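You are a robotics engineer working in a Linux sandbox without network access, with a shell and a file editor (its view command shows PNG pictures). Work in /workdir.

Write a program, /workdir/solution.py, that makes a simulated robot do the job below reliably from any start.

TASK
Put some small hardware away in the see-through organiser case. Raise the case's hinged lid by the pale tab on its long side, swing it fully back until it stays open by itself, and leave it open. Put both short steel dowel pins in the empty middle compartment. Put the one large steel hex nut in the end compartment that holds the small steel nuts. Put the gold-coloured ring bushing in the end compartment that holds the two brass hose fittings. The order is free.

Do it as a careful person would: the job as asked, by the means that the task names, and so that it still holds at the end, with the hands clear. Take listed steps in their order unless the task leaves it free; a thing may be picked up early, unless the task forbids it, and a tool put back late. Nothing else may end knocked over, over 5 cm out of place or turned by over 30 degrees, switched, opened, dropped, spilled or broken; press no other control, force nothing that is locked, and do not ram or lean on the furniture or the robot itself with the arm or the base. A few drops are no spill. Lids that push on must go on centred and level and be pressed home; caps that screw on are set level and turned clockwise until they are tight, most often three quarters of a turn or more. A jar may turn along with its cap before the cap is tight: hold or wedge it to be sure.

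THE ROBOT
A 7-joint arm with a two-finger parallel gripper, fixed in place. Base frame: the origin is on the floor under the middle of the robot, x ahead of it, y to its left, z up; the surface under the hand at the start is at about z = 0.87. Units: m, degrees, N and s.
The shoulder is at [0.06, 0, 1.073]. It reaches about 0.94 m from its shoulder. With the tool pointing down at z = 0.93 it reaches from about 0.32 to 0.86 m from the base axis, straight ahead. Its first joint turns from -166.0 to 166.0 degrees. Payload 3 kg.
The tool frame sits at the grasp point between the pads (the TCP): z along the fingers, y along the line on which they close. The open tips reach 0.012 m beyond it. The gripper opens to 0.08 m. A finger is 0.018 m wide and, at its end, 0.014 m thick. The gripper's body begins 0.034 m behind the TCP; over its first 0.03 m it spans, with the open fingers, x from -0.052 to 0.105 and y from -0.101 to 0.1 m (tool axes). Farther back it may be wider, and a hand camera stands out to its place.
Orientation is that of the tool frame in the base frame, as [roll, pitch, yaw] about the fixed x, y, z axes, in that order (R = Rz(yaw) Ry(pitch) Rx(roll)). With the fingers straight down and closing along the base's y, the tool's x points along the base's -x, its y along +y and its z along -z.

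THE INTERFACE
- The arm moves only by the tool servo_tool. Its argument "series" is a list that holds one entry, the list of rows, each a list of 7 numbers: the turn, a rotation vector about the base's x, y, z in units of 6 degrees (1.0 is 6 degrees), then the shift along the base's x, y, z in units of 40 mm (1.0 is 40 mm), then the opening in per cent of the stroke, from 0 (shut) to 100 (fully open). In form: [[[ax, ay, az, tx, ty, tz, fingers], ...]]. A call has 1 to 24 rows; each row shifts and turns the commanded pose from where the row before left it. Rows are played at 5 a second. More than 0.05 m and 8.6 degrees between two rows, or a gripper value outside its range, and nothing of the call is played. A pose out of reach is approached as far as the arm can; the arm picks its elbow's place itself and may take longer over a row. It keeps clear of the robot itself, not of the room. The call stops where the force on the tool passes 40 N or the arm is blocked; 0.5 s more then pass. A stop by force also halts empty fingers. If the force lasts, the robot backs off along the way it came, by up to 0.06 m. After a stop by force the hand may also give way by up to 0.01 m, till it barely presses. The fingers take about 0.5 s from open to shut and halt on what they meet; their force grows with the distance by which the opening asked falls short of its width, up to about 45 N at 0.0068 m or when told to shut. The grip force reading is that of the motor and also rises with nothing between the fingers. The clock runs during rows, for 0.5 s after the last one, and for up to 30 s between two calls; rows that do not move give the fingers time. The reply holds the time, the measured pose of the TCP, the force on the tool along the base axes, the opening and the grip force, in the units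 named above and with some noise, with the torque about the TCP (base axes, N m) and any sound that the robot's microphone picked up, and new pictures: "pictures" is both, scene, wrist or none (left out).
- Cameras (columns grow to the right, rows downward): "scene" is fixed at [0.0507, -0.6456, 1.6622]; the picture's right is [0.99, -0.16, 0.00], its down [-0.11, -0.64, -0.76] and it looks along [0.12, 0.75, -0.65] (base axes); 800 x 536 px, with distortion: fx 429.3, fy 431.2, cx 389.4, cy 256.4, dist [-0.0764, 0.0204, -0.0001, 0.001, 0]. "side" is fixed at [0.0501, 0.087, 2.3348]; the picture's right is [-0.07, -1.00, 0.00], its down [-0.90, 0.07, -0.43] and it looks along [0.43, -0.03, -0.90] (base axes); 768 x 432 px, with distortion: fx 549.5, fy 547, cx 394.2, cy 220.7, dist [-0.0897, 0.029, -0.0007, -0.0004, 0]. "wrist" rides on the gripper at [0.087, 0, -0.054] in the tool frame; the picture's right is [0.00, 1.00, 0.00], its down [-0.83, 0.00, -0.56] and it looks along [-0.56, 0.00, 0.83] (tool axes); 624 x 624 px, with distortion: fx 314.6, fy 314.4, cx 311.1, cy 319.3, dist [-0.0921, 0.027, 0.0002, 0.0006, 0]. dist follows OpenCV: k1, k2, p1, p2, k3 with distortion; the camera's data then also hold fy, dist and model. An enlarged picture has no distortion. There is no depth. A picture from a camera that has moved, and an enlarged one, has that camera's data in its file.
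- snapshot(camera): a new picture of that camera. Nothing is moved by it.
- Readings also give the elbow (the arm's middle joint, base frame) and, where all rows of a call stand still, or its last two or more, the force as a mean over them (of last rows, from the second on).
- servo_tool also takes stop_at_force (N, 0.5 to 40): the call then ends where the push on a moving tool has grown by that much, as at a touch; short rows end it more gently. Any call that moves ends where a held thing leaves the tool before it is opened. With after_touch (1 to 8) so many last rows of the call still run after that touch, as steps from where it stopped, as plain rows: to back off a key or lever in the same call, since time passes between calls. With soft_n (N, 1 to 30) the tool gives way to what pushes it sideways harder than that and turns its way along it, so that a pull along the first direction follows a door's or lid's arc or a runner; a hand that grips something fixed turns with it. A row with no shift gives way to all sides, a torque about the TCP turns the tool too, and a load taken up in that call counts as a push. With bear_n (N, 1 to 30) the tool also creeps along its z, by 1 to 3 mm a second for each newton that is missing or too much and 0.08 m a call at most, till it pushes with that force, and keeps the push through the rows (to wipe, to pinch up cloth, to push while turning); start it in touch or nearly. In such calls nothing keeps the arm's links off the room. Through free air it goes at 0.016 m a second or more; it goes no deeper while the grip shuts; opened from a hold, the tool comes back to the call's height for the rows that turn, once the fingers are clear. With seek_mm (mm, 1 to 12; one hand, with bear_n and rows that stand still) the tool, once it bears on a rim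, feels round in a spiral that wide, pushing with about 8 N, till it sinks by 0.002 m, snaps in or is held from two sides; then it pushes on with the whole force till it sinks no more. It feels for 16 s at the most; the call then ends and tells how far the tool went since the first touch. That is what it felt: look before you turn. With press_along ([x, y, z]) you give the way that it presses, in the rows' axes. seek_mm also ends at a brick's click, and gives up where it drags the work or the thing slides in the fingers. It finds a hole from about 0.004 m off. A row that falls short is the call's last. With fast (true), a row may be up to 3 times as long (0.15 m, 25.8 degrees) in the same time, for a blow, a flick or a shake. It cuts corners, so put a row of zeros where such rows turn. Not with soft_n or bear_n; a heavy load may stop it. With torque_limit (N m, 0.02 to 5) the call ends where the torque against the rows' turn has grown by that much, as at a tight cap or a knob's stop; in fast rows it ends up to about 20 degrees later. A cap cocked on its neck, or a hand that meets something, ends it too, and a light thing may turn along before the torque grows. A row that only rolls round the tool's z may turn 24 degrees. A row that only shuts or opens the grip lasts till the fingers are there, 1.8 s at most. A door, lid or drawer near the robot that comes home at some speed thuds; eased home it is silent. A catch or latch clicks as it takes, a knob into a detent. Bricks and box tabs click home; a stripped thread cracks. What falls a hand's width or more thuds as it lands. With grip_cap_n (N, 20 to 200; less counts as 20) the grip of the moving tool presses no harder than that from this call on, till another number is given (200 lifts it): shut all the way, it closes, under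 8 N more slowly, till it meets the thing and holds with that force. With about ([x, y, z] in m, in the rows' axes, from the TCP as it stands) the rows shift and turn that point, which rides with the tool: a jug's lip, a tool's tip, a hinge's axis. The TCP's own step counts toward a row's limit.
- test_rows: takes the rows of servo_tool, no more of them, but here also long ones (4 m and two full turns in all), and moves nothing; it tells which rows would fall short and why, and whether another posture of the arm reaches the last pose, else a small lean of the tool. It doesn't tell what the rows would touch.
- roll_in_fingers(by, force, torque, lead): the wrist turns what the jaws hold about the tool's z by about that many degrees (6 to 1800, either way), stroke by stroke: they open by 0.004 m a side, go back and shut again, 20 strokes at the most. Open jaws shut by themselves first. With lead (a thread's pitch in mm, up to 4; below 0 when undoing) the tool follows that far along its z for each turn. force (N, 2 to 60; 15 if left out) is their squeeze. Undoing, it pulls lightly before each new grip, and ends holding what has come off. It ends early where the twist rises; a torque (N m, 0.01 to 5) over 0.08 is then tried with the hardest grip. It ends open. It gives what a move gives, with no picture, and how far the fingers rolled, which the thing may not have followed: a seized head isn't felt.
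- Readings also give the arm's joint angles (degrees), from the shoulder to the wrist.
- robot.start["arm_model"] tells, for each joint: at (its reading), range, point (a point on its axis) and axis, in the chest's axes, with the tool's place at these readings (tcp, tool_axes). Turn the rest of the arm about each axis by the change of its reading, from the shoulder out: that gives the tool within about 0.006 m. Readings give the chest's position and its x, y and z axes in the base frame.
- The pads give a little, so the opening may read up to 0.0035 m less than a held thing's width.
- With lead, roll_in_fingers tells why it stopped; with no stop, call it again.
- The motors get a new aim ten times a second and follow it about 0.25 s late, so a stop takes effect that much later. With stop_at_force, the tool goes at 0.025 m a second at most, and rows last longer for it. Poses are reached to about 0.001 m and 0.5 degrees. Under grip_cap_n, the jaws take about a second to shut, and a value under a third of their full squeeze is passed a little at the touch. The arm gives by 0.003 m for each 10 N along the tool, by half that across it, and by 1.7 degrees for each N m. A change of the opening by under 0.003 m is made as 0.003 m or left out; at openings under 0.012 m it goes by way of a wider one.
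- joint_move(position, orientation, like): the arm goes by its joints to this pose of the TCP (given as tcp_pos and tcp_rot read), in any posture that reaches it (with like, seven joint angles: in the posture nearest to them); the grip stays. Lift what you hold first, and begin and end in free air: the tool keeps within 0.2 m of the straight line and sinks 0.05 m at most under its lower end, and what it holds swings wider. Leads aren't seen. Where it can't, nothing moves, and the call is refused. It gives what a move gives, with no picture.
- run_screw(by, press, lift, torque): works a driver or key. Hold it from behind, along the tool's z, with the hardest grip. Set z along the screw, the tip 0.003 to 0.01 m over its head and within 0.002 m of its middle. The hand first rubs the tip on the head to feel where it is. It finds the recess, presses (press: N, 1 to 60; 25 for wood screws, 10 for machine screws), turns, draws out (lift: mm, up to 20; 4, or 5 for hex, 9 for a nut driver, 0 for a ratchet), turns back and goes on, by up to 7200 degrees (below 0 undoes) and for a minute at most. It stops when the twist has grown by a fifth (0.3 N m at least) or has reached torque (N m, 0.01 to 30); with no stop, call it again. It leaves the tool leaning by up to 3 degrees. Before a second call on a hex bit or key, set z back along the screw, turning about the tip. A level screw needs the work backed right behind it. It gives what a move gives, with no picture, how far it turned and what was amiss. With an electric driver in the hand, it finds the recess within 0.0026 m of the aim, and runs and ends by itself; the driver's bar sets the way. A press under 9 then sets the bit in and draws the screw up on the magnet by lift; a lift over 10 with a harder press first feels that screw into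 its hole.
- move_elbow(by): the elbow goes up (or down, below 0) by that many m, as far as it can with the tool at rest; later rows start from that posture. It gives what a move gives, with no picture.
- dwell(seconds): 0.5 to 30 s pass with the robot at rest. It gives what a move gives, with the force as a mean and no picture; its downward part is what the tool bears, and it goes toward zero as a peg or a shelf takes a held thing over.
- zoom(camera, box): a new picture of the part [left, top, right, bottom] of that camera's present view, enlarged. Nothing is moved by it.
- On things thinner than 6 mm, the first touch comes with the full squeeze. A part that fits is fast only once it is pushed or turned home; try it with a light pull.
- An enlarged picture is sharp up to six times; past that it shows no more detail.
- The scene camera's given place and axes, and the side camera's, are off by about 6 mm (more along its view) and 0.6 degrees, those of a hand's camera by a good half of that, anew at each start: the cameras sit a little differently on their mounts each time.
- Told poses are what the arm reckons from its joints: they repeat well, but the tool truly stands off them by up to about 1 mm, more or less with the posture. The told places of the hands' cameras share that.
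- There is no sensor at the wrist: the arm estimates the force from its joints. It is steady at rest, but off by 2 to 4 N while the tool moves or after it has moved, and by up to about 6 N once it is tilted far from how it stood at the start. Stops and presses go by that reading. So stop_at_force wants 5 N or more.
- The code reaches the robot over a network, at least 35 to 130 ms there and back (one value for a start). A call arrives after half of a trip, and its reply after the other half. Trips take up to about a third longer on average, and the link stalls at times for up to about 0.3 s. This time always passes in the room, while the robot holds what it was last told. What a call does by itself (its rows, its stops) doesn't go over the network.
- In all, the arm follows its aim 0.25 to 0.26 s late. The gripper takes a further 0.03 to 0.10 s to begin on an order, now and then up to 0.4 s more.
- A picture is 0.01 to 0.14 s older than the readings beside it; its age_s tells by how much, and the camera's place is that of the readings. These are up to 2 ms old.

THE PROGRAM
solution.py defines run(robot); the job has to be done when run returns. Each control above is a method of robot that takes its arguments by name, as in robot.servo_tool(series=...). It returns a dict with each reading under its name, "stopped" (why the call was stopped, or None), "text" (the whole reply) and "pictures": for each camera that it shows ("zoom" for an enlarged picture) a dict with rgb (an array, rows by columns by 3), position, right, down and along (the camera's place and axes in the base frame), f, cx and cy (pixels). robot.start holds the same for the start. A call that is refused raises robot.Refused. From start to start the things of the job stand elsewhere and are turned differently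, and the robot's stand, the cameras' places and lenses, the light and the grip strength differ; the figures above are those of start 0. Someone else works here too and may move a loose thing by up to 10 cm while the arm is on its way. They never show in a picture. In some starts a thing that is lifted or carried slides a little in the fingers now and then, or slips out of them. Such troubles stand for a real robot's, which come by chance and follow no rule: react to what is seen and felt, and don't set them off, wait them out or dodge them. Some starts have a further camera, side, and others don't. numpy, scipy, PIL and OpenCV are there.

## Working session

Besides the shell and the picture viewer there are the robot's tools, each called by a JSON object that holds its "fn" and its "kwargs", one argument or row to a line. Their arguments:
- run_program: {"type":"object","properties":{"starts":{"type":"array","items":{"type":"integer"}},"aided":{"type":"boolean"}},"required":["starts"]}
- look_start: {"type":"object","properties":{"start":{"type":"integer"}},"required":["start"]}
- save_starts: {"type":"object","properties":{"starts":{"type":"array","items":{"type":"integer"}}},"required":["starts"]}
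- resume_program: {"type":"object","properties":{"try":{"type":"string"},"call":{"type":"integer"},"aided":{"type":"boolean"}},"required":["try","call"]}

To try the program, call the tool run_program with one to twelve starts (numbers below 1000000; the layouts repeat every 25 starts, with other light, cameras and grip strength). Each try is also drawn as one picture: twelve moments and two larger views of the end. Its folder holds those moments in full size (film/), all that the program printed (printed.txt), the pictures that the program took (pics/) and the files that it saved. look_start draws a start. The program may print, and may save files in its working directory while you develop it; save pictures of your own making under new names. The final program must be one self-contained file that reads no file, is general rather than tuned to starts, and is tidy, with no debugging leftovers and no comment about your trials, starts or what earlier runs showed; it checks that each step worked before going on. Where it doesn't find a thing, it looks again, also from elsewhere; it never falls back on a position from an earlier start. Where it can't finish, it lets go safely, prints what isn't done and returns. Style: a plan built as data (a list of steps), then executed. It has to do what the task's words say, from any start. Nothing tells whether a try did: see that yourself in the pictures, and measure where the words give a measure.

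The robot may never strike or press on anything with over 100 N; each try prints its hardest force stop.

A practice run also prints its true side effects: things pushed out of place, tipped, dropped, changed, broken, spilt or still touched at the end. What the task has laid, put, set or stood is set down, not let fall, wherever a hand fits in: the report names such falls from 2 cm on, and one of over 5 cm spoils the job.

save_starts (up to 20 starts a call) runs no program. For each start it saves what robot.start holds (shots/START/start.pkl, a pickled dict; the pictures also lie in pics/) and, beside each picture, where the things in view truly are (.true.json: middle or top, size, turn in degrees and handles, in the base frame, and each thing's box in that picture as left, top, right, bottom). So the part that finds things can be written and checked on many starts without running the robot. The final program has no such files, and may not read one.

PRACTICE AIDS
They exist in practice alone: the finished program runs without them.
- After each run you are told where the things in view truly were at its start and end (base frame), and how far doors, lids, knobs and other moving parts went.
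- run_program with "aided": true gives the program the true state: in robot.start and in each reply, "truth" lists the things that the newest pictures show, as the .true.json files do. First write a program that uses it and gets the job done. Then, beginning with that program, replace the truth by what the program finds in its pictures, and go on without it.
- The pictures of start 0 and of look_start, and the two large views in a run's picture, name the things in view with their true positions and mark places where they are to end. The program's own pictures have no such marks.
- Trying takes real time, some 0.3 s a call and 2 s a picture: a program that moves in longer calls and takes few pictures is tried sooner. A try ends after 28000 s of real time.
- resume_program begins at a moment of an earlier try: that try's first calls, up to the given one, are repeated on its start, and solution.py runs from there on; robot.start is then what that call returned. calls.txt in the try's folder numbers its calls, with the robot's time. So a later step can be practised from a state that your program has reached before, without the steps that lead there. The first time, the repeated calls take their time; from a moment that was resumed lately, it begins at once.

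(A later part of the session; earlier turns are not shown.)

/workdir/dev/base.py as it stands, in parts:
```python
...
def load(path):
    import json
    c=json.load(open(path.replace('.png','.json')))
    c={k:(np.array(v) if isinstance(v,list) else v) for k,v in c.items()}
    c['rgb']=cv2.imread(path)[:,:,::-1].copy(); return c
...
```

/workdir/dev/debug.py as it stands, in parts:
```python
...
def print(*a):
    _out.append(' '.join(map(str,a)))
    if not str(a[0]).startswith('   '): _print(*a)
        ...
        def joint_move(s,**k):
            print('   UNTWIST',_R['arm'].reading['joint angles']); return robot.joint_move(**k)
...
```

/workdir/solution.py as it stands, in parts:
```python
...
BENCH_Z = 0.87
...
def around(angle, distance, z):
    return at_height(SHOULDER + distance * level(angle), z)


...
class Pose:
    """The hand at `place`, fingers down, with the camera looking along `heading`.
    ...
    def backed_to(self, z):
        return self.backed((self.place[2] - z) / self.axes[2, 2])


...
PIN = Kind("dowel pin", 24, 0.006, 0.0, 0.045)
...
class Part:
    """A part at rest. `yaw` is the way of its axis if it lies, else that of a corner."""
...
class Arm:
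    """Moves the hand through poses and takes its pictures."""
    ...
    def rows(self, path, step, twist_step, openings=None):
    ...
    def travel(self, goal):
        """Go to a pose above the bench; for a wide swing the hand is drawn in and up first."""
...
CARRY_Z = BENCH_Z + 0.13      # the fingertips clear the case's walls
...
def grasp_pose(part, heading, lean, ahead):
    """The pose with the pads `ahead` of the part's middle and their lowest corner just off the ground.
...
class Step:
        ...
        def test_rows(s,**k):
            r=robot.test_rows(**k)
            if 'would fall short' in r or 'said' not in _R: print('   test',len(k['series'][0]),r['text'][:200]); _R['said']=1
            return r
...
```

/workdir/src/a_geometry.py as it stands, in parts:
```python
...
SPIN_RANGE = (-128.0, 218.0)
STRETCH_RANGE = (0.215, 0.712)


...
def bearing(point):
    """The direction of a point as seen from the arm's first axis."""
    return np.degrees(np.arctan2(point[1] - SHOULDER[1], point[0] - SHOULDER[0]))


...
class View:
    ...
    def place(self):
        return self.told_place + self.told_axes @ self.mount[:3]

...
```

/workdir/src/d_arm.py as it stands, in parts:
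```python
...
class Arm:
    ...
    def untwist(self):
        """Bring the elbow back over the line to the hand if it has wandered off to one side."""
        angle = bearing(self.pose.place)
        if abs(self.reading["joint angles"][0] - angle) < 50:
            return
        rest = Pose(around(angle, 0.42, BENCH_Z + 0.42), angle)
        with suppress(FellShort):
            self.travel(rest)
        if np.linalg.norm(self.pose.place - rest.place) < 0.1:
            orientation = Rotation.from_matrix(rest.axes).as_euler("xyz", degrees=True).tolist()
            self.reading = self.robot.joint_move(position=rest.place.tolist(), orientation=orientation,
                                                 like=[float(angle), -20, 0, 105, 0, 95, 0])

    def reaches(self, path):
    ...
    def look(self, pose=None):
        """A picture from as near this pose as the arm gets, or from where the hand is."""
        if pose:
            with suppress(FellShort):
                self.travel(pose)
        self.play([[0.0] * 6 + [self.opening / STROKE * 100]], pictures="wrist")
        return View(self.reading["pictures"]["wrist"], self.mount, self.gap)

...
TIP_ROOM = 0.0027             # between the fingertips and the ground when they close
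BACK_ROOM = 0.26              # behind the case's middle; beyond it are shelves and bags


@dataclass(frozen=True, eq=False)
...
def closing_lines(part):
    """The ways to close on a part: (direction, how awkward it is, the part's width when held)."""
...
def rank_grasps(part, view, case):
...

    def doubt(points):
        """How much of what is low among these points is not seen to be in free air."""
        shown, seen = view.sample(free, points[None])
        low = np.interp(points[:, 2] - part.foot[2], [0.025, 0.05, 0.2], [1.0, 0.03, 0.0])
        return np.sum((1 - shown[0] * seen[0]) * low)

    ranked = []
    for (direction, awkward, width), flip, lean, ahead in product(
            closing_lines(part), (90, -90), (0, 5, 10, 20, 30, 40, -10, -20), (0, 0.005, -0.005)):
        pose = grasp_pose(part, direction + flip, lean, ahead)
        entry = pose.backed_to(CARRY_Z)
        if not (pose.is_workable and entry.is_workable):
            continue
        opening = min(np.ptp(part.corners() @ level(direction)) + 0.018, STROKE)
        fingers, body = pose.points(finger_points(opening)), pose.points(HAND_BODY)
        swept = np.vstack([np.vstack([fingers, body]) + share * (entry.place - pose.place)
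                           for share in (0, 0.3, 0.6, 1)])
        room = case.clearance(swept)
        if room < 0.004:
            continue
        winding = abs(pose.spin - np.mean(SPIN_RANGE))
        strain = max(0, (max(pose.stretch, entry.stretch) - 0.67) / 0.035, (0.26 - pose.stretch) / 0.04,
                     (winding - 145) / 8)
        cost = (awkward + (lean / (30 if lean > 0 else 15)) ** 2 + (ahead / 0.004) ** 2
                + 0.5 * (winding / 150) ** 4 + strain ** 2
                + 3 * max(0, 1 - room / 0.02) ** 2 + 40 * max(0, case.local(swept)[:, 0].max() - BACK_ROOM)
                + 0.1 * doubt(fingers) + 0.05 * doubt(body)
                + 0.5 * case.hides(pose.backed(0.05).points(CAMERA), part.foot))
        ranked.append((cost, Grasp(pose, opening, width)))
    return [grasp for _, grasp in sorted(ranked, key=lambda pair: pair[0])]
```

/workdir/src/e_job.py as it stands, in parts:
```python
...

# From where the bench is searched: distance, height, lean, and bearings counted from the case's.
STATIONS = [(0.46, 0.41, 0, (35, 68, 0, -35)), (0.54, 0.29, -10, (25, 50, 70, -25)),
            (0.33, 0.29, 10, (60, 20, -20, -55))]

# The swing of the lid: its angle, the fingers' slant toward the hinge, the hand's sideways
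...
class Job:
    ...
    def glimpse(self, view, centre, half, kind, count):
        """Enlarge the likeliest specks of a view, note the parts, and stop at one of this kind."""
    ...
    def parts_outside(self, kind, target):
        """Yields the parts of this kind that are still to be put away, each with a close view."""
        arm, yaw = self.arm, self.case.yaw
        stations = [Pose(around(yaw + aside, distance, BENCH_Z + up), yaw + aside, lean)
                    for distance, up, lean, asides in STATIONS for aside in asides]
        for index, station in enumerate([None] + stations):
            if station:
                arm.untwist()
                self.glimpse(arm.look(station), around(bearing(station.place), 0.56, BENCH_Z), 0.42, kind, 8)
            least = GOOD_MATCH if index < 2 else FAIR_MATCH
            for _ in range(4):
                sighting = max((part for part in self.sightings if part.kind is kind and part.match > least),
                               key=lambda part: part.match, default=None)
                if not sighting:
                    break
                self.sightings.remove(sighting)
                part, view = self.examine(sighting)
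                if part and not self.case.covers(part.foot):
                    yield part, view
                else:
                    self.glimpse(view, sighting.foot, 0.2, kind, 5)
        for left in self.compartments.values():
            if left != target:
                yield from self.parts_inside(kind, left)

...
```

View /tmp/masts.png

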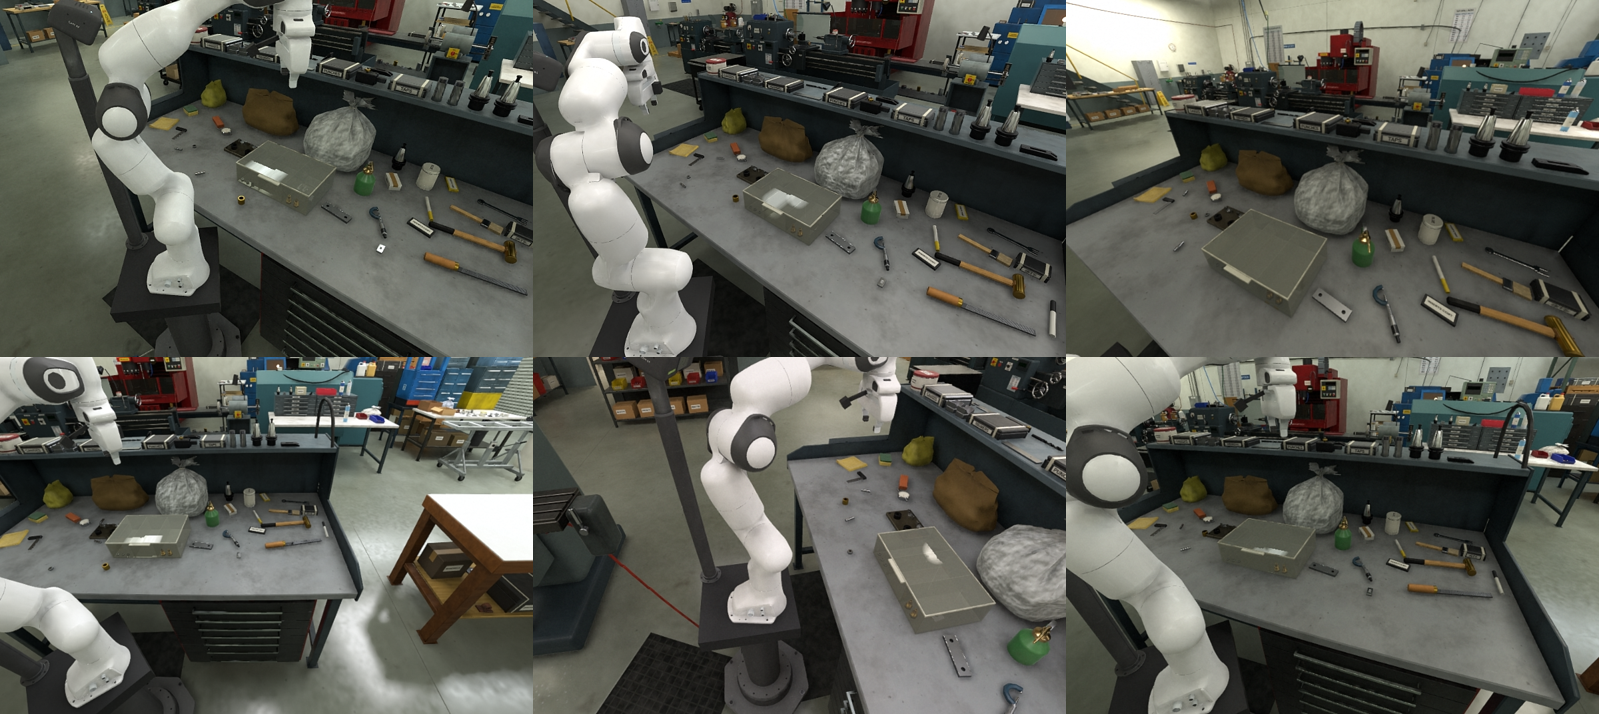

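```bash
cd /workdir; python3 - <<'EOF'
import json,numpy as np,cv2
def ray(d,px):
    c=json.load(open(d+'/pics/000_scene.json'))
    K=np.array([[c['f'],0,c['cx']],[0,c.get('fy',c['f']),c['cy']],[0,0,1]])
    x,y=cv2.undistortPoints(np.array([[px]],float),K,np.array(c['dist']))[0,0]
    v=x*np.array(c['right'])+y*np.array(c['down'])+np.array(c['along'])
    return np.array(c['position']),v
for d,px in (('runs/021_start22',(205,362)),('shots/0',(267,331))):
    o,v=ray(d,px); p=o+v*(0.74-o[2])/v[2]; print(d,p)
o,v=ray('runs/021_start22',(113,30))
t=(p[1]-o[1])/v[1]; print('head',o+v*t)
for px in ((75,15),(150,45)):
    o,v=ray('runs/021_start22',px); t=(p[1]-o[1])/v[1]; print('head edge',o+v*t)
EOF
cat dev/data.py | head -30; ls shots; ls runs | tr '\n' ' '
```

```text
runs/021_start22 [-0.1744031   0.17772662  0.74      ]
shots/0 [-0.16016687  0.16521501  0.74      ]
head [-0.12209501  0.16521501  1.55426959]
head edge [-0.17314034  0.16521501  1.57892346]
head edge [-0.0703445   0.16521501  1.5285644 ]
import pickle,glob,numpy as np
Z=np.array([0,0,1.])
def runs(pat):
    for d in sorted(glob.glob(pat)):
        try: log=pickle.load(open(d+'/log.pkl','rb'))
        except FileNotFoundError: continue
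        yield d,log
def true_case(truth):
    L=[t for t in truth if t['name'].endswith('lid')][0]
    l=np.array(L['axis']); l/=np.linalg.norm(l); n=np.cross(l,Z); c=np.array(L['pivot'])-0.115*n; c[2]=0.87
    return c,n,l
0
1
10
11
12
13
14
2
3
4
5
6
7
8
9
002_start0 003_start0 004_start14 005_start4 006_start6 007_start6 008_start25 008_start26 008_start27 008_start28 008_start29 008_start30 008_start31 008_start32 008_start33 008_start34 008_start35 008_start36 009_start0 010_start0 011_start1 011_start14 011_start2 011_start3 011_start5 011_start7 012_start27 012_start34 012_start38 013_start52 013_start54 013_start55 013_start56 013_start58 013_start64 014_start2 015_start109 015_start1210 015_start3311 015_start40412 015_start55 015_start55513 015_start777701 015_start90007 016_start100 016_start106 016_start112 017_start100 018_start103 018_start108 018_start110 019_start103 019_start109 020_start201 020_start303 020_start405 020_start507 020_start608 020_start711 020_start813 020_start914 021_start15 021_start16 021_start17 021_start18 021_start19 021_start20 021_start21 021_start22 021_start23 021_start24 022_start21 022_start22 022_start24 
```

```bash
cd /workdir; cat src/[a-e]_*.py > solution.py; cat >> solution.py <<'EOF'

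def run(robot):
    arm=Arm(robot)
    print(robot.start['arm_model']['range'])
    arm.travel(Pose(around(60,0.5,1.1),60))
    arm.travel(Pose(around(84,0.7,1.03),84+170,30))
    for r in (0.92,0.925,0.93):
        part=Part(PIN,around(84.7,r,BENCH_Z),165,True)
        for lean in (40,45,50,55,60):
            out=[]
            for heading in (255,260,265):
                pose=grasp_pose(part,heading,lean,0)
                reply=robot.test_rows(series=[arm.rows([pose.backed_to(CARRY_Z),pose],np.inf,np.inf)])
                out.append('%.4f %s'%(pose.stretch,reply.get('would fall short','ok')[:40]))
            print(r,lean,out)
EOF
```

```text
(no output)
```

{"fn": "run_program", "kwargs": {
  "starts": [21],
  "aided": true
}}

```text
start 21: the program ran to its end; ended at 19 s after 48 calls; force stops 0; side effects: none; picture: runs/023_start21/film.png
truly, at the start (base frame, m): fitting organiser box lid middle [0.5, 0.415, 0.967], turned to -0.0 degrees (shut 0.0, open 150.0); dowel pin middle [-0.016, 0.665, 0.876], turned 131.0 degrees; dowel pin middle [0.145, 0.916, 0.876], turned 165.0 degrees; hex nut middle [-0.002, 0.739, 0.875], turned 171.0 degrees; fitting organiser box left compartment top [0.42, 0.5, 0.873], turned -45.0 degrees; bronze bushing middle [0.255, 0.521, 0.882], turned -113.0 degrees; fitting organiser box right compartment top [0.585, 0.335, 0.873], turned -45.0 degrees
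truly, at the end (base frame, m): fitting organiser box lid middle [0.5, 0.415, 0.967], turned to -0.0 degrees (shut 0.0, open 150.0); dowel pin middle [-0.016, 0.665, 0.876], turned 131.0 degrees; dowel pin middle [0.145, 0.916, 0.876], turned 165.0 degrees; hex nut middle [-0.002, 0.739, 0.875], turned 171.0 degrees; fitting organiser box left compartment top [0.42, 0.5, 0.873], turned -45.0 degrees; bronze bushing middle [0.255, 0.521, 0.882], turned -113.0 degrees; fitting organiser box right compartment top [0.585, 0.335, 0.873], turned -45.0 degrees; left wing nut middle [0.346, 0.742, 0.897], turned -45.0 degrees; dial indicator middle [0.26, 0.9, 0.88], turned -135.0 degrees; right wing nut middle [0.403, 0.686, 0.897], turned -45.0 degrees; try square middle [-0.01, 0.922, 0.874], turned -125.0 degrees; oilstone middle [0.226, 1.018, 0.88], turned -75.0 degrees
truly, parts that move: fitting organiser box lid turns from 0 (shut) to 150 (open) degrees: -0 at the start, -0 to -0 on the way, -0 at the end
[[-164.0, 164.0], [-99.0, 99.0], [-164.0, 164.0], [6.0, 174.0], [-164.0, 164.0], [-33.0, 179.0], [-209.0, 119.0]]
0.92 40 ['0.7208 row 2 (row 2: the arm is stretched; shor', '0.7198 row 2 (row 2: the arm is stretched; shor', '0.7195 ok']
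0.92 45 ['0.7145 ok', '0.7136 ok', '0.7133 ok']
0.92 50 ['0.7102 ok', '0.7095 ok', '0.7093 ok']
0.92 55 ['0.7080 ok', '0.7077 ok', '0.7076 ok']
0.92 60 ['0.7079 ok', '0.7082 ok', '0.7083 ok']
0.925 40 ['0.7258 row 2 (row 2: the arm is stretched; shor', '0.7248 row 2 (row 2: the arm is stretched; shor', '0.7245 row 2 (row 2: the arm is stretched; shor']
0.925 45 ['0.7194 row 2 (row 2: the arm is stretched; shor', '0.7185 ok', '0.7182 ok']
0.925 50 ['0.7151 ok', '0.7145 ok', '0.7142 ok']
0.925 55 ['0.7129 ok', '0.7126 ok', '0.7125 ok']
0.925 60 ['0.7128 ok', '0.7131 ok', '0.7132 ok']
0.93 40 ['0.7308 row 2 (row 2: the arm is stretched; shor', '0.7298 row 2 (row 2: the arm is stretched; shor', '0.7294 row 2 (row 2: the arm is stretched; shor']
0.93 45 ['0.7244 row 2 (row 2: the arm is stretched; shor', '0.7235 row 2 (row 2: the arm is stretched; shor', '0.7232 row 2 (row 2: the arm is stretched; shor']
0.93 50 ['0.7201 row 2 (row 2: the arm is stretched; shor', '0.7194 row 2 (row 2: the arm is stretched; shor', '0.7192 row 2 (row 2: the arm is stretched; shor']
0.93 55 ['0.7179 ok', '0.7176 ok', '0.7174 ok']
0.93 60 ['0.7177 ok', '0.7180 ok', '0.7181 ok']
```

{"fn": "save_starts", "kwargs": {
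  "starts": [15,16,17,18,19,20,21,22,23,24]
}}

```text
shots/15: start.pkl, pics/000_scene.true.json, pics/000_wrist.true.json, pics/000_side.true.json
shots/16: start.pkl, pics/000_scene.true.json, pics/000_wrist.true.json, pics/000_side.true.json
shots/17: start.pkl, pics/000_scene.true.json, pics/000_wrist.true.json, pics/000_side.true.json
shots/18: start.pkl, pics/000_scene.true.json, pics/000_wrist.true.json, pics/000_side.true.json
shots/19: start.pkl, pics/000_scene.true.json, pics/000_wrist.true.json, pics/000_side.true.json
shots/20: start.pkl, pics/000_scene.true.json, pics/000_wrist.true.json, pics/000_side.true.json
shots/21: start.pkl, pics/000_scene.true.json, pics/000_wrist.true.json, pics/000_side.true.json
shots/22: start.pkl, pics/000_scene.true.json, pics/000_wrist.true.json, pics/000_side.true.json
shots/23: start.pkl, pics/000_scene.true.json, pics/000_wrist.true.json, pics/000_side.true.json
shots/24: start.pkl, pics/000_scene.true.json, pics/000_wrist.true.json, pics/000_side.true.json
```

```bash
cd /workdir; python3 - <<'EOF'
import json,glob,numpy as np
t=json.load(open(glob.glob('shots/0/pics/*side*.true.json')[0]))
print(type(t), (t if isinstance(t,list) else list(t.values())[0])[:2])
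EOF
```

```text
Traceback (most recent call last):
  File "<stdin>", line 3, in <module>
TypeError: 'float' object is not subscriptable
```

```bash
cd /workdir; head -c 500 shots/0/pics/000_side.true.json; echo; python3 - <<'EOF'
import json,glob,numpy as np
for n in range(25):
    things=[]
    for f in glob.glob(f'shots/{n}/pics/*.true.json'):
        t=json.load(open(f)); L=[v for v in t.values() if isinstance(v,list) and v and isinstance(v[0],dict)]
        things+=L[0] if L else []
    U={}
    for t in things:
        p=t.get('middle') or t.get('top')
        U[(t['name'],tuple(np.round(p,3)))]=t
    lid=[k[1] for k in U if k[0].endswith('lid')][0]
    b=np.degrees(np.arctan2(lid[1],lid[0]-0.06)); yaw=45 if b>25 else -45 if b<-25 else 0
    out=[]
    for (name,p) in sorted(U):
        if name in('dowel pin','bronze bushing') or (name=='hex nut' and p[2]<0.8755):
            out.append('%s %.2f/%4.0f'%(name[:3],np.hypot(p[0]-0.06,p[1]),np.degrees(np.arctan2(p[1],p[0]-0.06))-yaw))
    print('%2d %3d'%(n,yaw),'case %.2f/%3.0f'%(np.hypot(lid[0]-0.06,lid[1]),b-yaw),' | '.join(out))
EOF
```

```text
{"time_s": 0.0, "things": [{"name": "fitting organiser box lid", "centre": [0.597, -0.11, 0.967], "handles": [[0.476, -0.11, 0.966]], "moves": "turns", "axis": [0.0, 1.0, 0.0], "pivot": [0.715, -0.11, 0.967], "now": -0.0, "shut_open": [0.0, 150.0], "box": [385, 206, 525, 297]}, {"name": "dowel pin", "centre": [0.458, 0.273, 0.876], "size": [0.045, 0.012, 0.012], "yaw": -163.0, "tilt": 0, "foot_top_z": [0.87, 0.882], "box": [313, 312, 322, 327]}, {"name": "dowel pin", "centre": [0.607, 0.473, 0.8Traceback (most recent call last):
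  File "<stdin>", line 10, in <module>
    return _wrapfunc(a, 'round', decimals=decimals, out=out)
    return _wrapit(obj, method, *args, **kwds)
    result = getattr(arr, method)(*args, **kwds)
TypeError: unsupported operand type(s) for *: 'NoneType' and 'float'
```

```bash
cd /workdir; cat > dev/layouts.py <<'EOF'
import json,glob,numpy as np
def layout(n):
    U={}
    for f in glob.glob(f'/workdir/shots/{n}/pics/*.true.json'):
        for t in json.load(open(f))['things']:
            if 'centre' in t: U[(t['name'],tuple(np.round(t['centre'],3)))]=t
    lid=[k[1] for k in U if k[0].endswith('lid')][0]
    b=np.degrees(np.arctan2(lid[1],lid[0]-0.06)); yaw=45 if b>25 else -45 if b<-25 else 0
    parts=[(name,np.array(p),U[name,p].get('yaw')) for name,p in sorted(U) if name in('dowel pin','bronze bushing') or (name=='hex nut' and p[2]<0.8755)]
    return np.array(lid),yaw,parts
if __name__=='__main__':
  for n in range(25):
    lid,yaw,parts=layout(n); pol=lambda p:'%.2f/%3.0f'%(np.hypot(p[0]-0.06,p[1]),np.degrees(np.arctan2(p[1],p[0]-0.06))-yaw)
    print('%2d %3d'%(n,yaw),'case',pol(lid),' | '.join(name[:3]+' '+pol(p) for name,p,_ in parts))
EOF
python3 dev/layouts.py
```

```text
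 0   0 case 0.55/-12 bro 0.57/ 43 | dow 0.48/ 34 | dow 0.72/ 41 | hex 0.35/ 13
 1  45 case 0.56/ -7 bro 0.44/ 21 | dow 0.82/ 44 | dow 0.88/ 43 | hex 0.50/ 34
 2  45 case 0.56/ -2 bro 0.57/ 24 | dow 0.70/ 46 | dow 0.84/ 41 | hex 0.78/ 45
 3 -45 case 0.50/-24 bro 0.43/ 45 | dow 0.36/ 39 | dow 0.84/ 40 | hex 0.45/ 26
 4   0 case 0.54/ -1 bro 0.49/ 27 | dow 0.55/ 54 | dow 0.73/ 45 | hex 0.69/ 57
 5  45 case 0.56/ -2 bro 0.40/ 22 | dow 0.64/ 29 | dow 0.85/ 27 | hex 0.57/ 50
 6 -45 case 0.47/-13 bro 0.33/ 37 | dow 0.51/ 46 | dow 0.83/ 43 | hex 0.68/ 48
 7  45 case 0.56/  3 bro 0.55/ 50 | dow 0.88/ 43 | dow 0.74/ 40 | hex 0.52/ 38
 8 -45 case 0.55/-34 bro 0.51/ 20 | dow 0.49/ 33 | dow 0.75/ 36 | hex 0.50/ 42
 9   0 case 0.50/-13 bro 0.47/ 44 | dow 0.62/ 45 | dow 0.90/ 44 | hex 0.58/ 36
10   0 case 0.55/-12 bro 0.66/ 32 | dow 0.51/ 24 | dow 0.72/ 46 | hex 0.58/ 32
11 -45 case 0.53/-17 bro 0.45/ 24 | dow 0.59/ 28 | dow 0.87/ 43 | hex 0.65/ 42
12   0 case 0.54/ -6 bro 0.53/ 44 | dow 0.59/ 55 | dow 0.85/ 40 | hex 0.76/ 29
13   0 case 0.55/-12 bro 0.53/ 34 | dow 0.45/ 32 | dow 0.69/ 31 | hex 0.66/ 28
14 -45 case 0.61/-10 bro 0.55/ 11 | dow 0.65/ 23 | dow 0.77/ 27 | hex 0.62/ 29
15   0 case 0.54/ -1 bro 0.48/ 46 | dow 0.74/ 36 | dow 0.89/ 44 | hex 0.73/ 50
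16   0 case 0.50/-13 bro 0.62/ 31 | dow 0.52/ 31 | dow 0.75/ 44 | hex 0.51/ 41
17  45 case 0.51/  4 bro 0.70/ 39 | dow 0.86/ 48 | dow 0.60/ 47 | hex 0.54/ 29
18  45 case 0.56/ -7 bro 0.41/ 22 | dow 0.68/ 41 | dow 0.58/ 40 | hex 0.58/ 19
19 -45 case 0.52/-11 bro 0.44/ 21 | dow 0.57/ 52 | dow 0.70/ 58 | hex 0.64/ 29
20  45 case 0.56/ -7 bro 0.43/ 25 | dow 0.52/ 33 | dow 0.72/ 34 | hex 0.49/ 41
21  45 case 0.60/ -2 bro 0.56/ 24 | dow 0.67/ 52 | dow 0.92/ 40 | hex 0.74/ 50
22  45 case 0.51/ -8 bro 0.30/  0 | dow 0.65/ 52 | dow 0.43/ 40 | hex 0.66/ 45
23   0 case 0.50/-13 bro 0.63/ 35 | dow 0.45/ 34 | dow 0.85/ 44 | hex 0.64/ 30
24 -45 case 0.55/-34 bro 0.25/ -2 | dow 0.27/ 21 | dow 0.79/ 37 | hex 0.42/  6
```

```bash
cd /workdir; python3 - <<'EOF'
def sub(path, old, new):
    s=open(path).read()
    assert s.count(old)==1,(path,old)
    open(path,'w').write(s.replace(old,new))
sub('src/a_geometry.py','''STRETCH_RANGE = (0.215, 0.712)
''','''STRETCH_RANGE = (0.215, 0.717)
MAST_BEARING = 85.0                        # farther left, the raised arm nears the mast on its stand
''')
sub('src/d_arm.py','''        angle = bearing(self.pose.place)
        if abs(self.reading["joint angles"][0] - angle) < 50:
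            return
        rest = Pose(around(angle, 0.42, BENCH_Z + 0.42), angle)
''','''        if abs(self.reading["joint angles"][0] - bearing(self.pose.place)) < 50:
            return
        angle = float(min(bearing(self.pose.place), MAST_BEARING - 30))
        rest = Pose(around(angle, 0.42, BENCH_Z + 0.42), angle)
''')
sub('src/d_arm.py','''            self.reading = self.robot.joint_move(position=rest.place.tolist(), orientation=orientation,
                                                 like=[float(angle), -20, 0, 105, 0, 95, 0])
''','''            with suppress(self.robot.Refused):
                self.reading = self.robot.joint_move(position=rest.place.tolist(), orientation=orientation,
                                                     like=[angle, -20, 0, 105, 0, 95, 0])
''')
sub('src/d_arm.py','''    for (direction, awkward, width), flip, lean, ahead in product(
            closing_lines(part), (90, -90), (0, 5, 10, 20, 30, 40, -10, -20), (0, 0.005, -0.005)):
''','''    for (direction, awkward, width), flip, lean, ahead in product(
            closing_lines(part), (90, -90), LEANS, (0, 0.005, -0.005)):
''')
sub('src/d_arm.py','''BACK_ROOM = 0.26              # behind the case's middle; beyond it are shelves and bags
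''','''BACK_ROOM = 0.26              # behind the case's middle; beyond it are shelves and bags
LEANS = (0, 5, 10, 20, 30, 40, 45, 50, -10, -20)    # the hand's body clears the bench at each
''')
sub('src/d_arm.py','''        winding = abs(pose.spin - np.mean(SPIN_RANGE))
        strain = max(0, (max(pose.stretch, entry.stretch) - 0.67) / 0.035, (0.26 - pose.stretch) / 0.04,
                     (winding - 145) / 8)
''','''        winding, stretch = abs(pose.spin - np.mean(SPIN_RANGE)), max(pose.stretch, entry.stretch)
        strain = max(0, (stretch - 0.67) / 0.035, (stretch - 0.703) / 0.005, (0.26 - pose.stretch) / 0.04,
                     (winding - 145) / 8)
''')
sub('src/e_job.py','''# From where the bench is searched: distance, height, lean, and bearings counted from the case's.
STATIONS = [(0.46, 0.41, 0, (35, 68, 0, -35)), (0.54, 0.29, -10, (25, 50, 70, -25)),
            (0.33, 0.29, 10, (60, 20, -20, -55))]
''','''# From where the bench is searched: distance, height and lean, and a heading counted from the case's.
WIDE, NEAR, FAR = (0.46, 0.41, 0), (0.33, 0.29, 10), (0.54, 0.29, -10)
STATIONS = [(WIDE, 35), (NEAR, 15), (FAR, 45), (WIDE, 68), (NEAR, 55), (FAR, 22), (FAR, 70),
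            (WIDE, 0), (WIDE, -35), (NEAR, -20), (FAR, -25), (NEAR, -55)]
''')
sub('src/e_job.py','''        stations = [Pose(around(yaw + aside, distance, BENCH_Z + up), yaw + aside, lean)
                    for distance, up, lean, asides in STATIONS for aside in asides]
''','''        stations = [Pose(around(min(yaw + aside, MAST_BEARING), distance, BENCH_Z + up), yaw + aside, lean)
                    for (distance, up, lean), aside in STATIONS]
''')
sub('src/e_job.py','''                self.glimpse(arm.look(station), around(bearing(station.place), 0.56, BENCH_Z), 0.42, kind, 8)
''','''                self.glimpse(arm.look(station), around(station.heading, 0.56, BENCH_Z), 0.42, kind, 8)
''')
EOF
dev/build.sh debug
```

```text
1305 solution.py
```

{"fn": "run_program", "kwargs": {
  "starts": [21,22,24],
  "aided": true
}}

```text
start 21: the program ran to its end; ended at 373 s after 187 calls; force stops 0; side effects: none; picture: runs/025_start21/film.png
truly, at the start (base frame, m): fitting organiser box lid middle [0.5, 0.415, 0.967], turned to -0.0 degrees (shut 0.0, open 150.0); dowel pin middle [-0.016, 0.665, 0.876], turned 131.0 degrees; dowel pin middle [0.145, 0.916, 0.876], turned 165.0 degrees; hex nut middle [-0.002, 0.739, 0.875], turned 171.0 degrees; fitting organiser box left compartment top [0.42, 0.5, 0.873], turned -45.0 degrees; bronze bushing middle [0.255, 0.521, 0.882], turned -113.0 degrees; fitting organiser box right compartment top [0.585, 0.335, 0.873], turned -45.0 degrees
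truly, at the end (base frame, m): fitting organiser box lid middle [0.65, 0.565, 1.038], turned to 142.9 degrees (shut 0.0, open 150.0); dowel pin middle [0.522, 0.398, 0.879], turned 135.0 degrees; fitting organiser box middle compartment top [0.502, 0.418, 0.873], turned -45.0 degrees; dowel pin middle [0.492, 0.428, 0.879], turned -135.0 degrees; hex nut middle [0.435, 0.484, 0.878], turned 75.0 degrees; fitting organiser box left compartment top [0.42, 0.5, 0.873], turned -45.0 degrees; bronze bushing middle [0.566, 0.354, 0.885], turned -146.0 degrees; fitting organiser box right compartment top [0.585, 0.335, 0.873], turned -45.0 degrees; fitting organiser box middle [0.502, 0.418, 0.917], turned -45.0 degrees; hose fitting middle [0.493, 0.293, 0.891], turned -38.0 degrees; hose fitting middle [0.518, 0.27, 0.891], turned -44.0 degrees; hex nut middle [0.363, 0.422, 0.876], turned -48.0 degrees; hex nut middle [0.343, 0.441, 0.876], turned -40.0 degrees; hex nut middle [0.323, 0.462, 0.876], turned -37.0 degrees; steel parallel middle [0.615, 0.76, 1.268], turned -44.0 degrees; quick-change holder middle [0.856, 0.53, 1.293], turned -46.0 degrees
truly, parts that move: fitting organiser box lid turns from 0 (shut) to 150 (open) degrees: -0 at the start, -0 to 143 on the way, 142.9 at the end
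All is put away.

start 22: the program ran to its end; ended at 317 s after 166 calls; force stops 0; side effects: none; picture: runs/025_start22/film.png
truly, at the start (base frame, m): fitting organiser box lid middle [0.465, 0.309, 0.967], turned to -0.0 degrees (shut 0.0, open 150.0); dowel pin middle [0.1, 0.424, 0.876], turned 14.0 degrees; fitting organiser box middle compartment top [0.467, 0.311, 0.873], turned -45.0 degrees; dowel pin middle [-0.018, 0.646, 0.876], turned 148.0 degrees; hex nut middle [0.064, 0.66, 0.875], turned 94.0 degrees; fitting organiser box left compartment top [0.384, 0.394, 0.873], turned -45.0 degrees; bronze bushing middle [0.27, 0.212, 0.882], turned -137.0 degrees; fitting organiser box right compartment top [0.549, 0.229, 0.873], turned -45.0 degrees
truly, at the end (base frame, m): fitting organiser box lid middle [0.615, 0.459, 1.038], turned to 142.9 degrees (shut 0.0, open 150.0); dowel pin middle [0.449, 0.328, 0.879], turned -45.0 degrees; fitting organiser box middle compartment top [0.467, 0.312, 0.873], turned -45.0 degrees; dowel pin middle [0.485, 0.293, 0.879], turned 135.0 degrees; hex nut middle [0.401, 0.377, 0.878], turned 135.0 degrees; fitting organiser box left compartment top [0.384, 0.394, 0.873], turned -45.0 degrees; bronze bushing middle [0.535, 0.244, 0.885], turned 139.0 degrees; fitting organiser box right compartment top [0.55, 0.229, 0.873], turned -45.0 degrees; fitting organiser box middle [0.467, 0.312, 0.917], turned -45.0 degrees; hose fitting middle [0.458, 0.187, 0.891], turned -38.0 degrees; hose fitting middle [0.483, 0.164, 0.891], turned -44.0 degrees; hex nut middle [0.328, 0.316, 0.876], turned -48.0 degrees; hex nut middle [0.308, 0.334, 0.876], turned -40.0 degrees; hex nut middle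 [0.288, 0.355, 0.876], turned -37.0 degrees; steel parallel middle [0.58, 0.654, 1.268], turned -44.0 degrees; quick-change holder middle [0.82, 0.424, 1.293], turned -46.0 degrees
truly, parts that move: fitting organiser box lid turns from 0 (shut) to 150 (open) degrees: -0 at the start, -0 to 142.9 on the way, 142.9 at the end
All is put away.

start 24: the program ran to its end; ended at 371 s after 193 calls; force stops 0; side effects: none; picture: runs/025_start24/film.png
truly, at the start (base frame, m): fitting organiser box lid middle [0.168, -0.536, 0.967], turned to -0.0 degrees (shut 0.0, open 150.0); dowel pin middle [0.306, -0.111, 0.876], turned -61.0 degrees; fitting organiser box middle compartment top [0.17, -0.537, 0.873], turned -135.0 degrees; dowel pin middle [0.839, -0.105, 0.876], turned -38.0 degrees; hex nut middle [0.386, -0.266, 0.875], turned -140.0 degrees; fitting organiser box left compartment top [0.252, -0.455, 0.873], turned -135.0 degrees; bronze bushing middle [0.228, -0.183, 0.882], turned 179.0 degrees; steel parallel middle [0.512, -0.651, 1.268], turned -134.0 degrees; plastic case middle [0.68, -0.553, 1.282], turned -134.0 degrees; vee block middle [0.749, -0.428, 1.285], turned -135.0 degrees
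truly, at the end (base frame, m): fitting organiser box lid middle [0.318, -0.686, 1.038], turned to 142.8 degrees (shut 0.0, open 150.0); dowel pin middle [0.187, -0.52, 0.879], turned -135.0 degrees; fitting organiser box middle compartment top [0.171, -0.538, 0.873], turned -135.0 degrees; dowel pin middle [0.153, -0.554, 0.879], turned -136.0 degrees; hex nut middle [0.237, -0.47, 0.878], turned 165.0 degrees; fitting organiser box left compartment top [0.253, -0.456, 0.873], turned -135.0 degrees; bronze bushing middle [0.102, -0.604, 0.885], turned 93.0 degrees; fitting organiser box right compartment top [0.088, -0.621, 0.873], turned -135.0 degrees; fitting organiser box middle [0.171, -0.538, 0.917], turned -135.0 degrees; hose fitting middle [0.046, -0.53, 0.891], turned -128.0 degrees; hose fitting middle [0.023, -0.554, 0.891], turned -134.0 degrees; hex nut middle [0.175, -0.399, 0.876], turned -138.0 degrees; hex nut middle [0.194, -0.379, 0.876], turned -130.0 degrees; hex nut middle [0.215, -0.359, 0.876], turned -127.0 degrees; steel parallel middle [0.512, -0.651, 1.268], turned -134.0 degrees; quick-change holder middle [0.283, -0.891, 1.293], turned -136.0 degrees
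truly, parts that move: fitting organiser box lid turns from 0 (shut) to 150 (open) degrees: -0 at the start, -0 to 142.8 on the way, 142.8 at the end
All is put away.
```

```bash
cd /workdir; for n in 21 22 24; do echo "== $n"; grep -E "grasps|ease|PLAY|UNTWIST|SOUND|test " runs/025_start$n/debug.txt | cut -c1-170; done; ls runs/025_start21/film; tail -32 runs/025_start21/joints.txt | head -24
```

```text
== 21
   test 17 every row is in reach
   grasps 238 at [-0.101  0.249] r 0.56 ['spin -80 lean -10 open 0.046 w 0.028 str 0.464']
   ease False err [1.383 0.196 0.219] F [1.6, -1.0, 0.6] t 104.8
   ease False err [-0.1    0.2   -0.538] F [0.3, -2.0, 0.3] t 121.1
   grasps 606 at [-0.13   0.585] r 0.74 ['spin 136 lean 5 open 0.037 w 0.019 str 0.642']
   ease False err [-0.179 -0.667  0.261] F [0.7, -1.5, 0.9] t 168.8
   ease False err [0.2   0.1   2.295] F [1.1, -0.6, 4.8] t 187.6
   grasps 852 at [-0.192  0.542] r 0.67 ['spin 23 lean 5 open 0.038 w 0.012 str 0.603']
   ease False err [0.094 0.179 0.361] F [1.3, -1.7, 0.4] t 231.0
   ease False err [-0.1    0.2    0.157] F [2.0, -0.1, 0.1] t 249.4
   grasps 30 at [0.1   0.607] r 0.92 ['spin 171 lean 50 open 0.063 w 0.045 str 0.707']
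   ease False err [ 0.587 -0.211  0.492] F [0.4, -3.4, 0.6] t 324.6
   ease False err [ 0.2   -0.2    0.583] F [-0.8, -1.8, 0.2] t 355.6
== 22
   test 17 every row is in reach
   grasps 54 at [-0.208  0.07 ] r 0.30 ['spin -5 lean 10 open 0.046 w 0.028 str 0.252']
   ease False err [0.305 0.299 0.719] F [0.9, 0.2, 1.6] t 111.5
   ease False err [ 1.2    0.5   -0.446] F [1.7, -0.2, -2.1] t 127.5
   grasps 734 at [-0.038  0.533] r 0.66 ['spin 4 lean 0 open 0.037 w 0.019 str 0.573']
   ease False err [ 0.31  -0.498  0.   ] F [1.6, 0.6, 0.6] t 166.1
   ease False err [ 0.2   -0.2   -0.522] F [0.7, 1.6, 0.4] t 184.7
   grasps 960 at [-0.18  0.34] r 0.43 ['spin -60 lean 5 open 0.038 w 0.012 str 0.349']
   ease False err [-0.186 -1.128 -0.239] F [0.4, 1.6, 0.6] t 223.3
   ease False err [ 0.4   -0.5   -0.138] F [1.4, 2.6, -0.3] t 238.8
   UNTWIST [-0.5, -27.7, 29.3, 109.9, 13.2, 94.4, -13.1]
   grasps 861 at [-0.106  0.581] r 0.65 ['spin 40 lean 10 open 0.038 w 0.012 str 0.596']
   ease False err [-0.607  0.008 -0.081] F [1.0, -0.8, -0.2] t 280.8
   ease False err [0.1   0.6   0.584] F [2.1, -0.5, 0.1] t 299.8
== 24
   test 17 every row is in reach
   grasps 221 at [-0.209  0.292] r 0.25 ['spin -3 lean 20 open 0.046 w 0.028 str 0.243']
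   ease False err [ 0.225 -0.093  1.046] F [0.4, 0.1, 0.6] t 136.7
   ease False err [ 0.1    0.9   -0.806] F [-1.2, -1.5, 1.6] t 152.9
   grasps 777 at [-0.04   0.346] r 0.42 ['spin 138 lean 5 open 0.037 w 0.019 str 0.320']
   ease False err [-0.262  0.15   0.161] F [0.1, -1.5, 1.3] t 191.4
   ease False err [0.4   0.1   0.143] F [-1.8, -1.3, 1.1] t 207.3
   grasps 537 at [0.166 0.779] r 0.79 ['spin 168 lean 10 open 0.045 w 0.012 str 0.660']
   ease False err [-0.309  0.288  0.119] F [-1.2, -2.7, 1.6] t 252.9
   ease False err [-0.5  -0.8   0.28] F [0.0, -1.2, 0.6] t 273.9
   grasps 346 at [-0.206  0.4  ] r 0.27 ['spin -37 lean 20 open 0.030 w 0.012 str 0.254']
   ease False err [ 0.187  0.699 -0.154] F [-1.1, -0.4, 1.1] t 338.5
   ease False err [ 0.    -0.6   -0.114] F [0.0, -1.3, -0.2] t 354.3
00_0s.png
01_17s.png
02_42s.png
03_65s.png
04_87s.png
05_113s.png
06_138s.png
07_178s.png
08_211s.png
09_253s.png
10_318s.png
11_373s.png
260.10 43.32 55.70 7.00 -12.80 110.10 1.50 62.90 -2.80 0.14 0.09 1.38
260.90 43.33 55.80 6.90 -12.80 110.20 1.40 62.80 -2.80 0.14 0.09 1.38
264.20 43.20 58.80 -13.60 -14.10 115.10 -3.60 60.50 0.80 0.08 -0.01 1.40
265.00 43.21 58.80 -13.60 -14.10 115.00 -3.60 60.50 0.80 0.08 -0.01 1.40
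268.10 79.96 74.30 -16.90 4.60 106.10 1.30 90.40 -1.00 0.05 -0.01 1.40
268.90 79.90 74.30 -16.90 4.60 106.10 1.30 90.40 -1.00 0.05 -0.01 1.40
282.20 60.01 65.20 -35.00 -4.00 137.10 -2.10 88.00 2.40 0.02 -0.11 1.38
283.00 60.03 65.20 -34.80 -4.00 136.90 -2.10 88.20 2.30 0.02 -0.10 1.38
297.30 84.75 79.50 20.70 5.90 97.00 -2.70 42.40 1.80 0.09 0.19 1.34
298.10 84.72 79.40 20.60 6.00 97.30 -2.80 42.00 1.80 0.09 0.19 1.34
311.90 86.28 74.70 34.20 8.20 94.00 -76.40 7.40 -104.10 0.11 0.24 1.29
317.60 85.26 72.90 60.70 14.90 64.00 -66.50 12.30 -121.30 0.13 0.31 1.16
318.40 85.28 73.00 60.70 14.80 64.00 -66.60 12.20 -121.20 0.13 0.31 1.16
320.40 85.06 73.00 62.80 15.50 61.20 -65.40 13.30 -122.90 0.13 0.31 1.15
322.40 84.85 73.90 75.50 22.00 42.80 -58.50 19.10 -137.80 0.12 0.32 1.08
324.60 84.75 74.30 76.70 20.90 41.90 -59.10 17.90 -136.00 0.12 0.32 1.07
326.10 84.76 74.30 76.70 20.90 41.90 -59.10 18.00 -135.90 0.12 0.32 1.07
328.90 86.33 75.00 33.90 7.80 94.40 -77.80 7.30 -101.90 0.11 0.24 1.29
330.40 86.33 75.00 33.90 7.80 94.40 -77.80 7.30 -101.90 0.11 0.24 1.29
348.00 45.29 5.30 18.70 41.00 110.50 -5.10 55.30 92.80 0.22 0.07 1.35
348.80 45.25 5.30 18.70 41.00 110.60 -5.10 55.30 92.80 0.21 0.07 1.35
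353.20 45.25 8.00 27.50 37.60 113.90 -12.00 44.70 96.20 0.26 0.08 1.32
355.60 45.22 8.60 28.70 36.80 114.10 -12.80 43.50 96.50 0.26 0.08 1.32
356.40 45.22 8.60 28.70 36.80 114.10 -12.80 43.50 96.50 0.26 0.08 1.32
```

View /workdir/runs/025_start21/film.png

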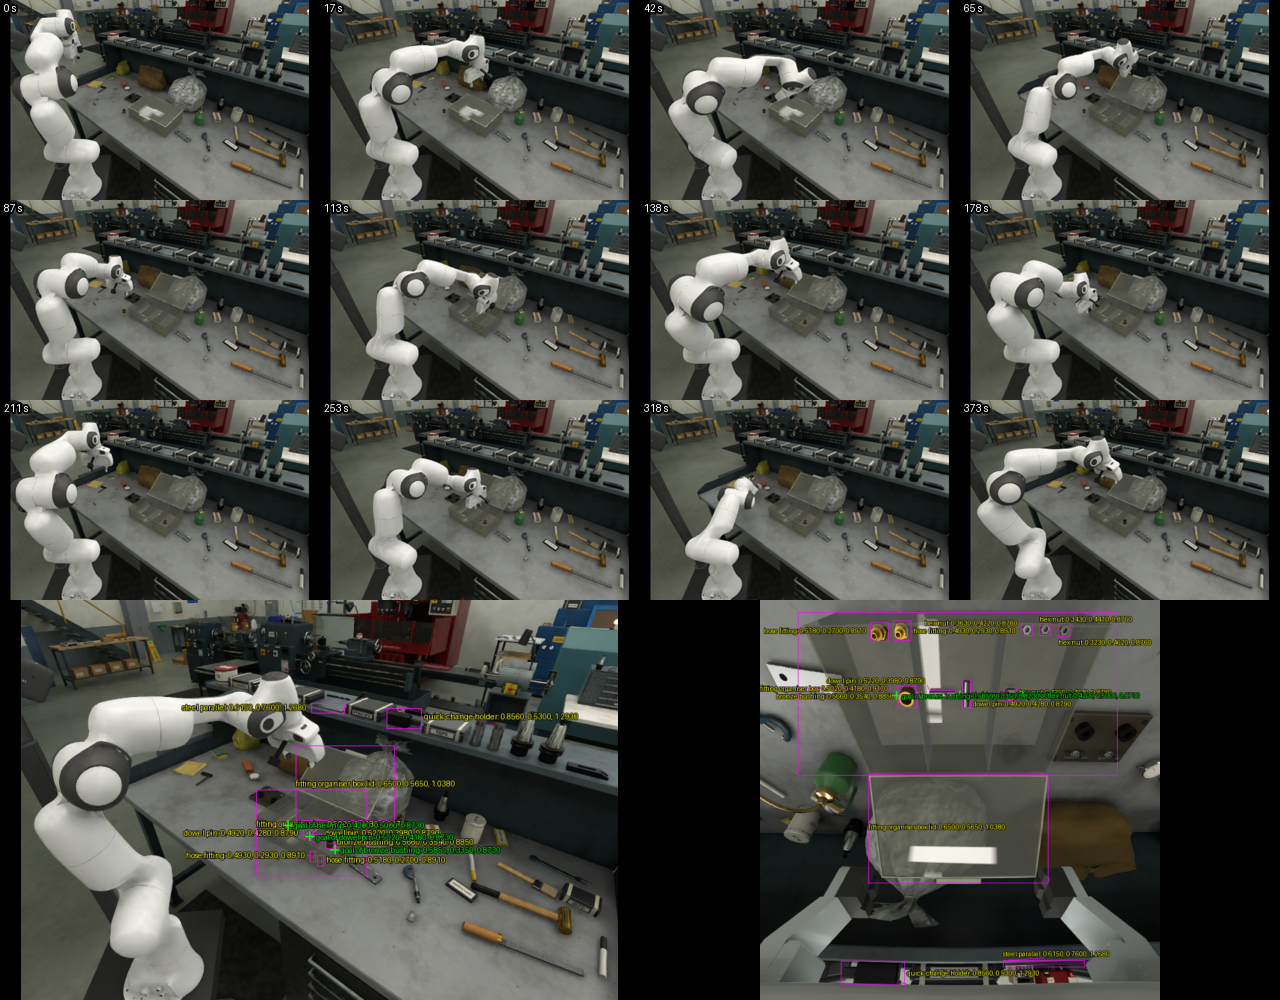

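```bash
cd /workdir; grep -n -B7 -A5 "2.295" runs/025_start21/debug.txt | cut -c1-170; grep -n -E " 1(6[6-9]|7|8|9[0-3])[0-9]*\.[0-9] s" runs/025_start21/calls.txt | tr '\n' ';' | cut -c1-700; echo; cat runs/0{15,16,18,19,22,25}_*/debug.txt | grep ease | awk '{gsub(/[\[\],]/," "); print}' | awk '{printf "%s %.1f %.1f\n",$2,$6,$10}' | sort -k2 -n | tail -12
```

```text
26-   guess [-0.003  0.741] d0.26 [('hex', 0, 0.41), ('dow', 1, 0.04), ('hex', 1, -0.06)] ('[-0.003  0.74 ]', 50)
27-   grasps 606 at [-0.13   0.585] r 0.74 ['spin 136 lean 5 open 0.037 w 0.019 str 0.642']
28-   guess [-0.003  0.74 ] d0.14 [('hex', 0, 0.42), ('dow', 1, 0.1), ('hex', 1, 0.01)] ('[-0.003  0.739]', -9)
29-   ease False err [-0.179 -0.667  0.261] F [0.7, -1.5, 0.9] t 168.8
30-   grip 0.000 -> 0.0187 24.2
31-   grip 0.000 -> 0.0187 23.6
32-   grip 0.000 -> 0.0185 24.2
33:   ease False err [0.2   0.1   2.295] F [1.1, -0.6, 4.8] t 187.6
34-   grip 0.000 -> 0.0183 23.9
35-   follow ('[1.179 0.26  0.   ]', '-0.0', 'lid 143.0', 'share 0.94')
36-   guess [0.434 0.485] d0.27 [('hex', 0, 0.61), ('hex', 1, 0.13), ('dow', 1, 0.1)] ('[0.435 0.484]', 15)
37-   follow ('[0.989 0.621 0.   ]', '-0.1', 'lid 143.0', 'share 0.96')
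38-   guess [0.143 0.91 ] d0.71 [('dow', 1, 0.27), ('hex', 0, -0.05), ('hex', 1, -0.2)] ('[0.145 0.918]', 164)
6:6 17.4 s servo_tool;78:78 166.6 s servo_tool;79:79 168.8 s servo_tool;80:80 169.8 s servo_tool;81:81 171.4 s servo_tool;82:82 172.2 s servo_tool;83:83 172.3 s test_rows;84:84 177.7 s servo_tool;85:85 179.8 s servo_tool;86:86 180.6 s servo_tool;87:87 185.2 s servo_tool;88:88 187.6 s servo_tool;89:89 188.4 s servo_tool;90:90 189.9 s servo_tool;91:91 191.7 s servo_tool;

False 0.6 0.3
False 0.6 1.3
False 0.6 1.3
False 0.6 1.6
False 0.7 1.6
False 1.0 0.6
False 1.1 1.7
False 1.2 1.5
False 2.3 4.8
True 8.8 1.7
True 43.9 0.3
True 84.9 0.5
```

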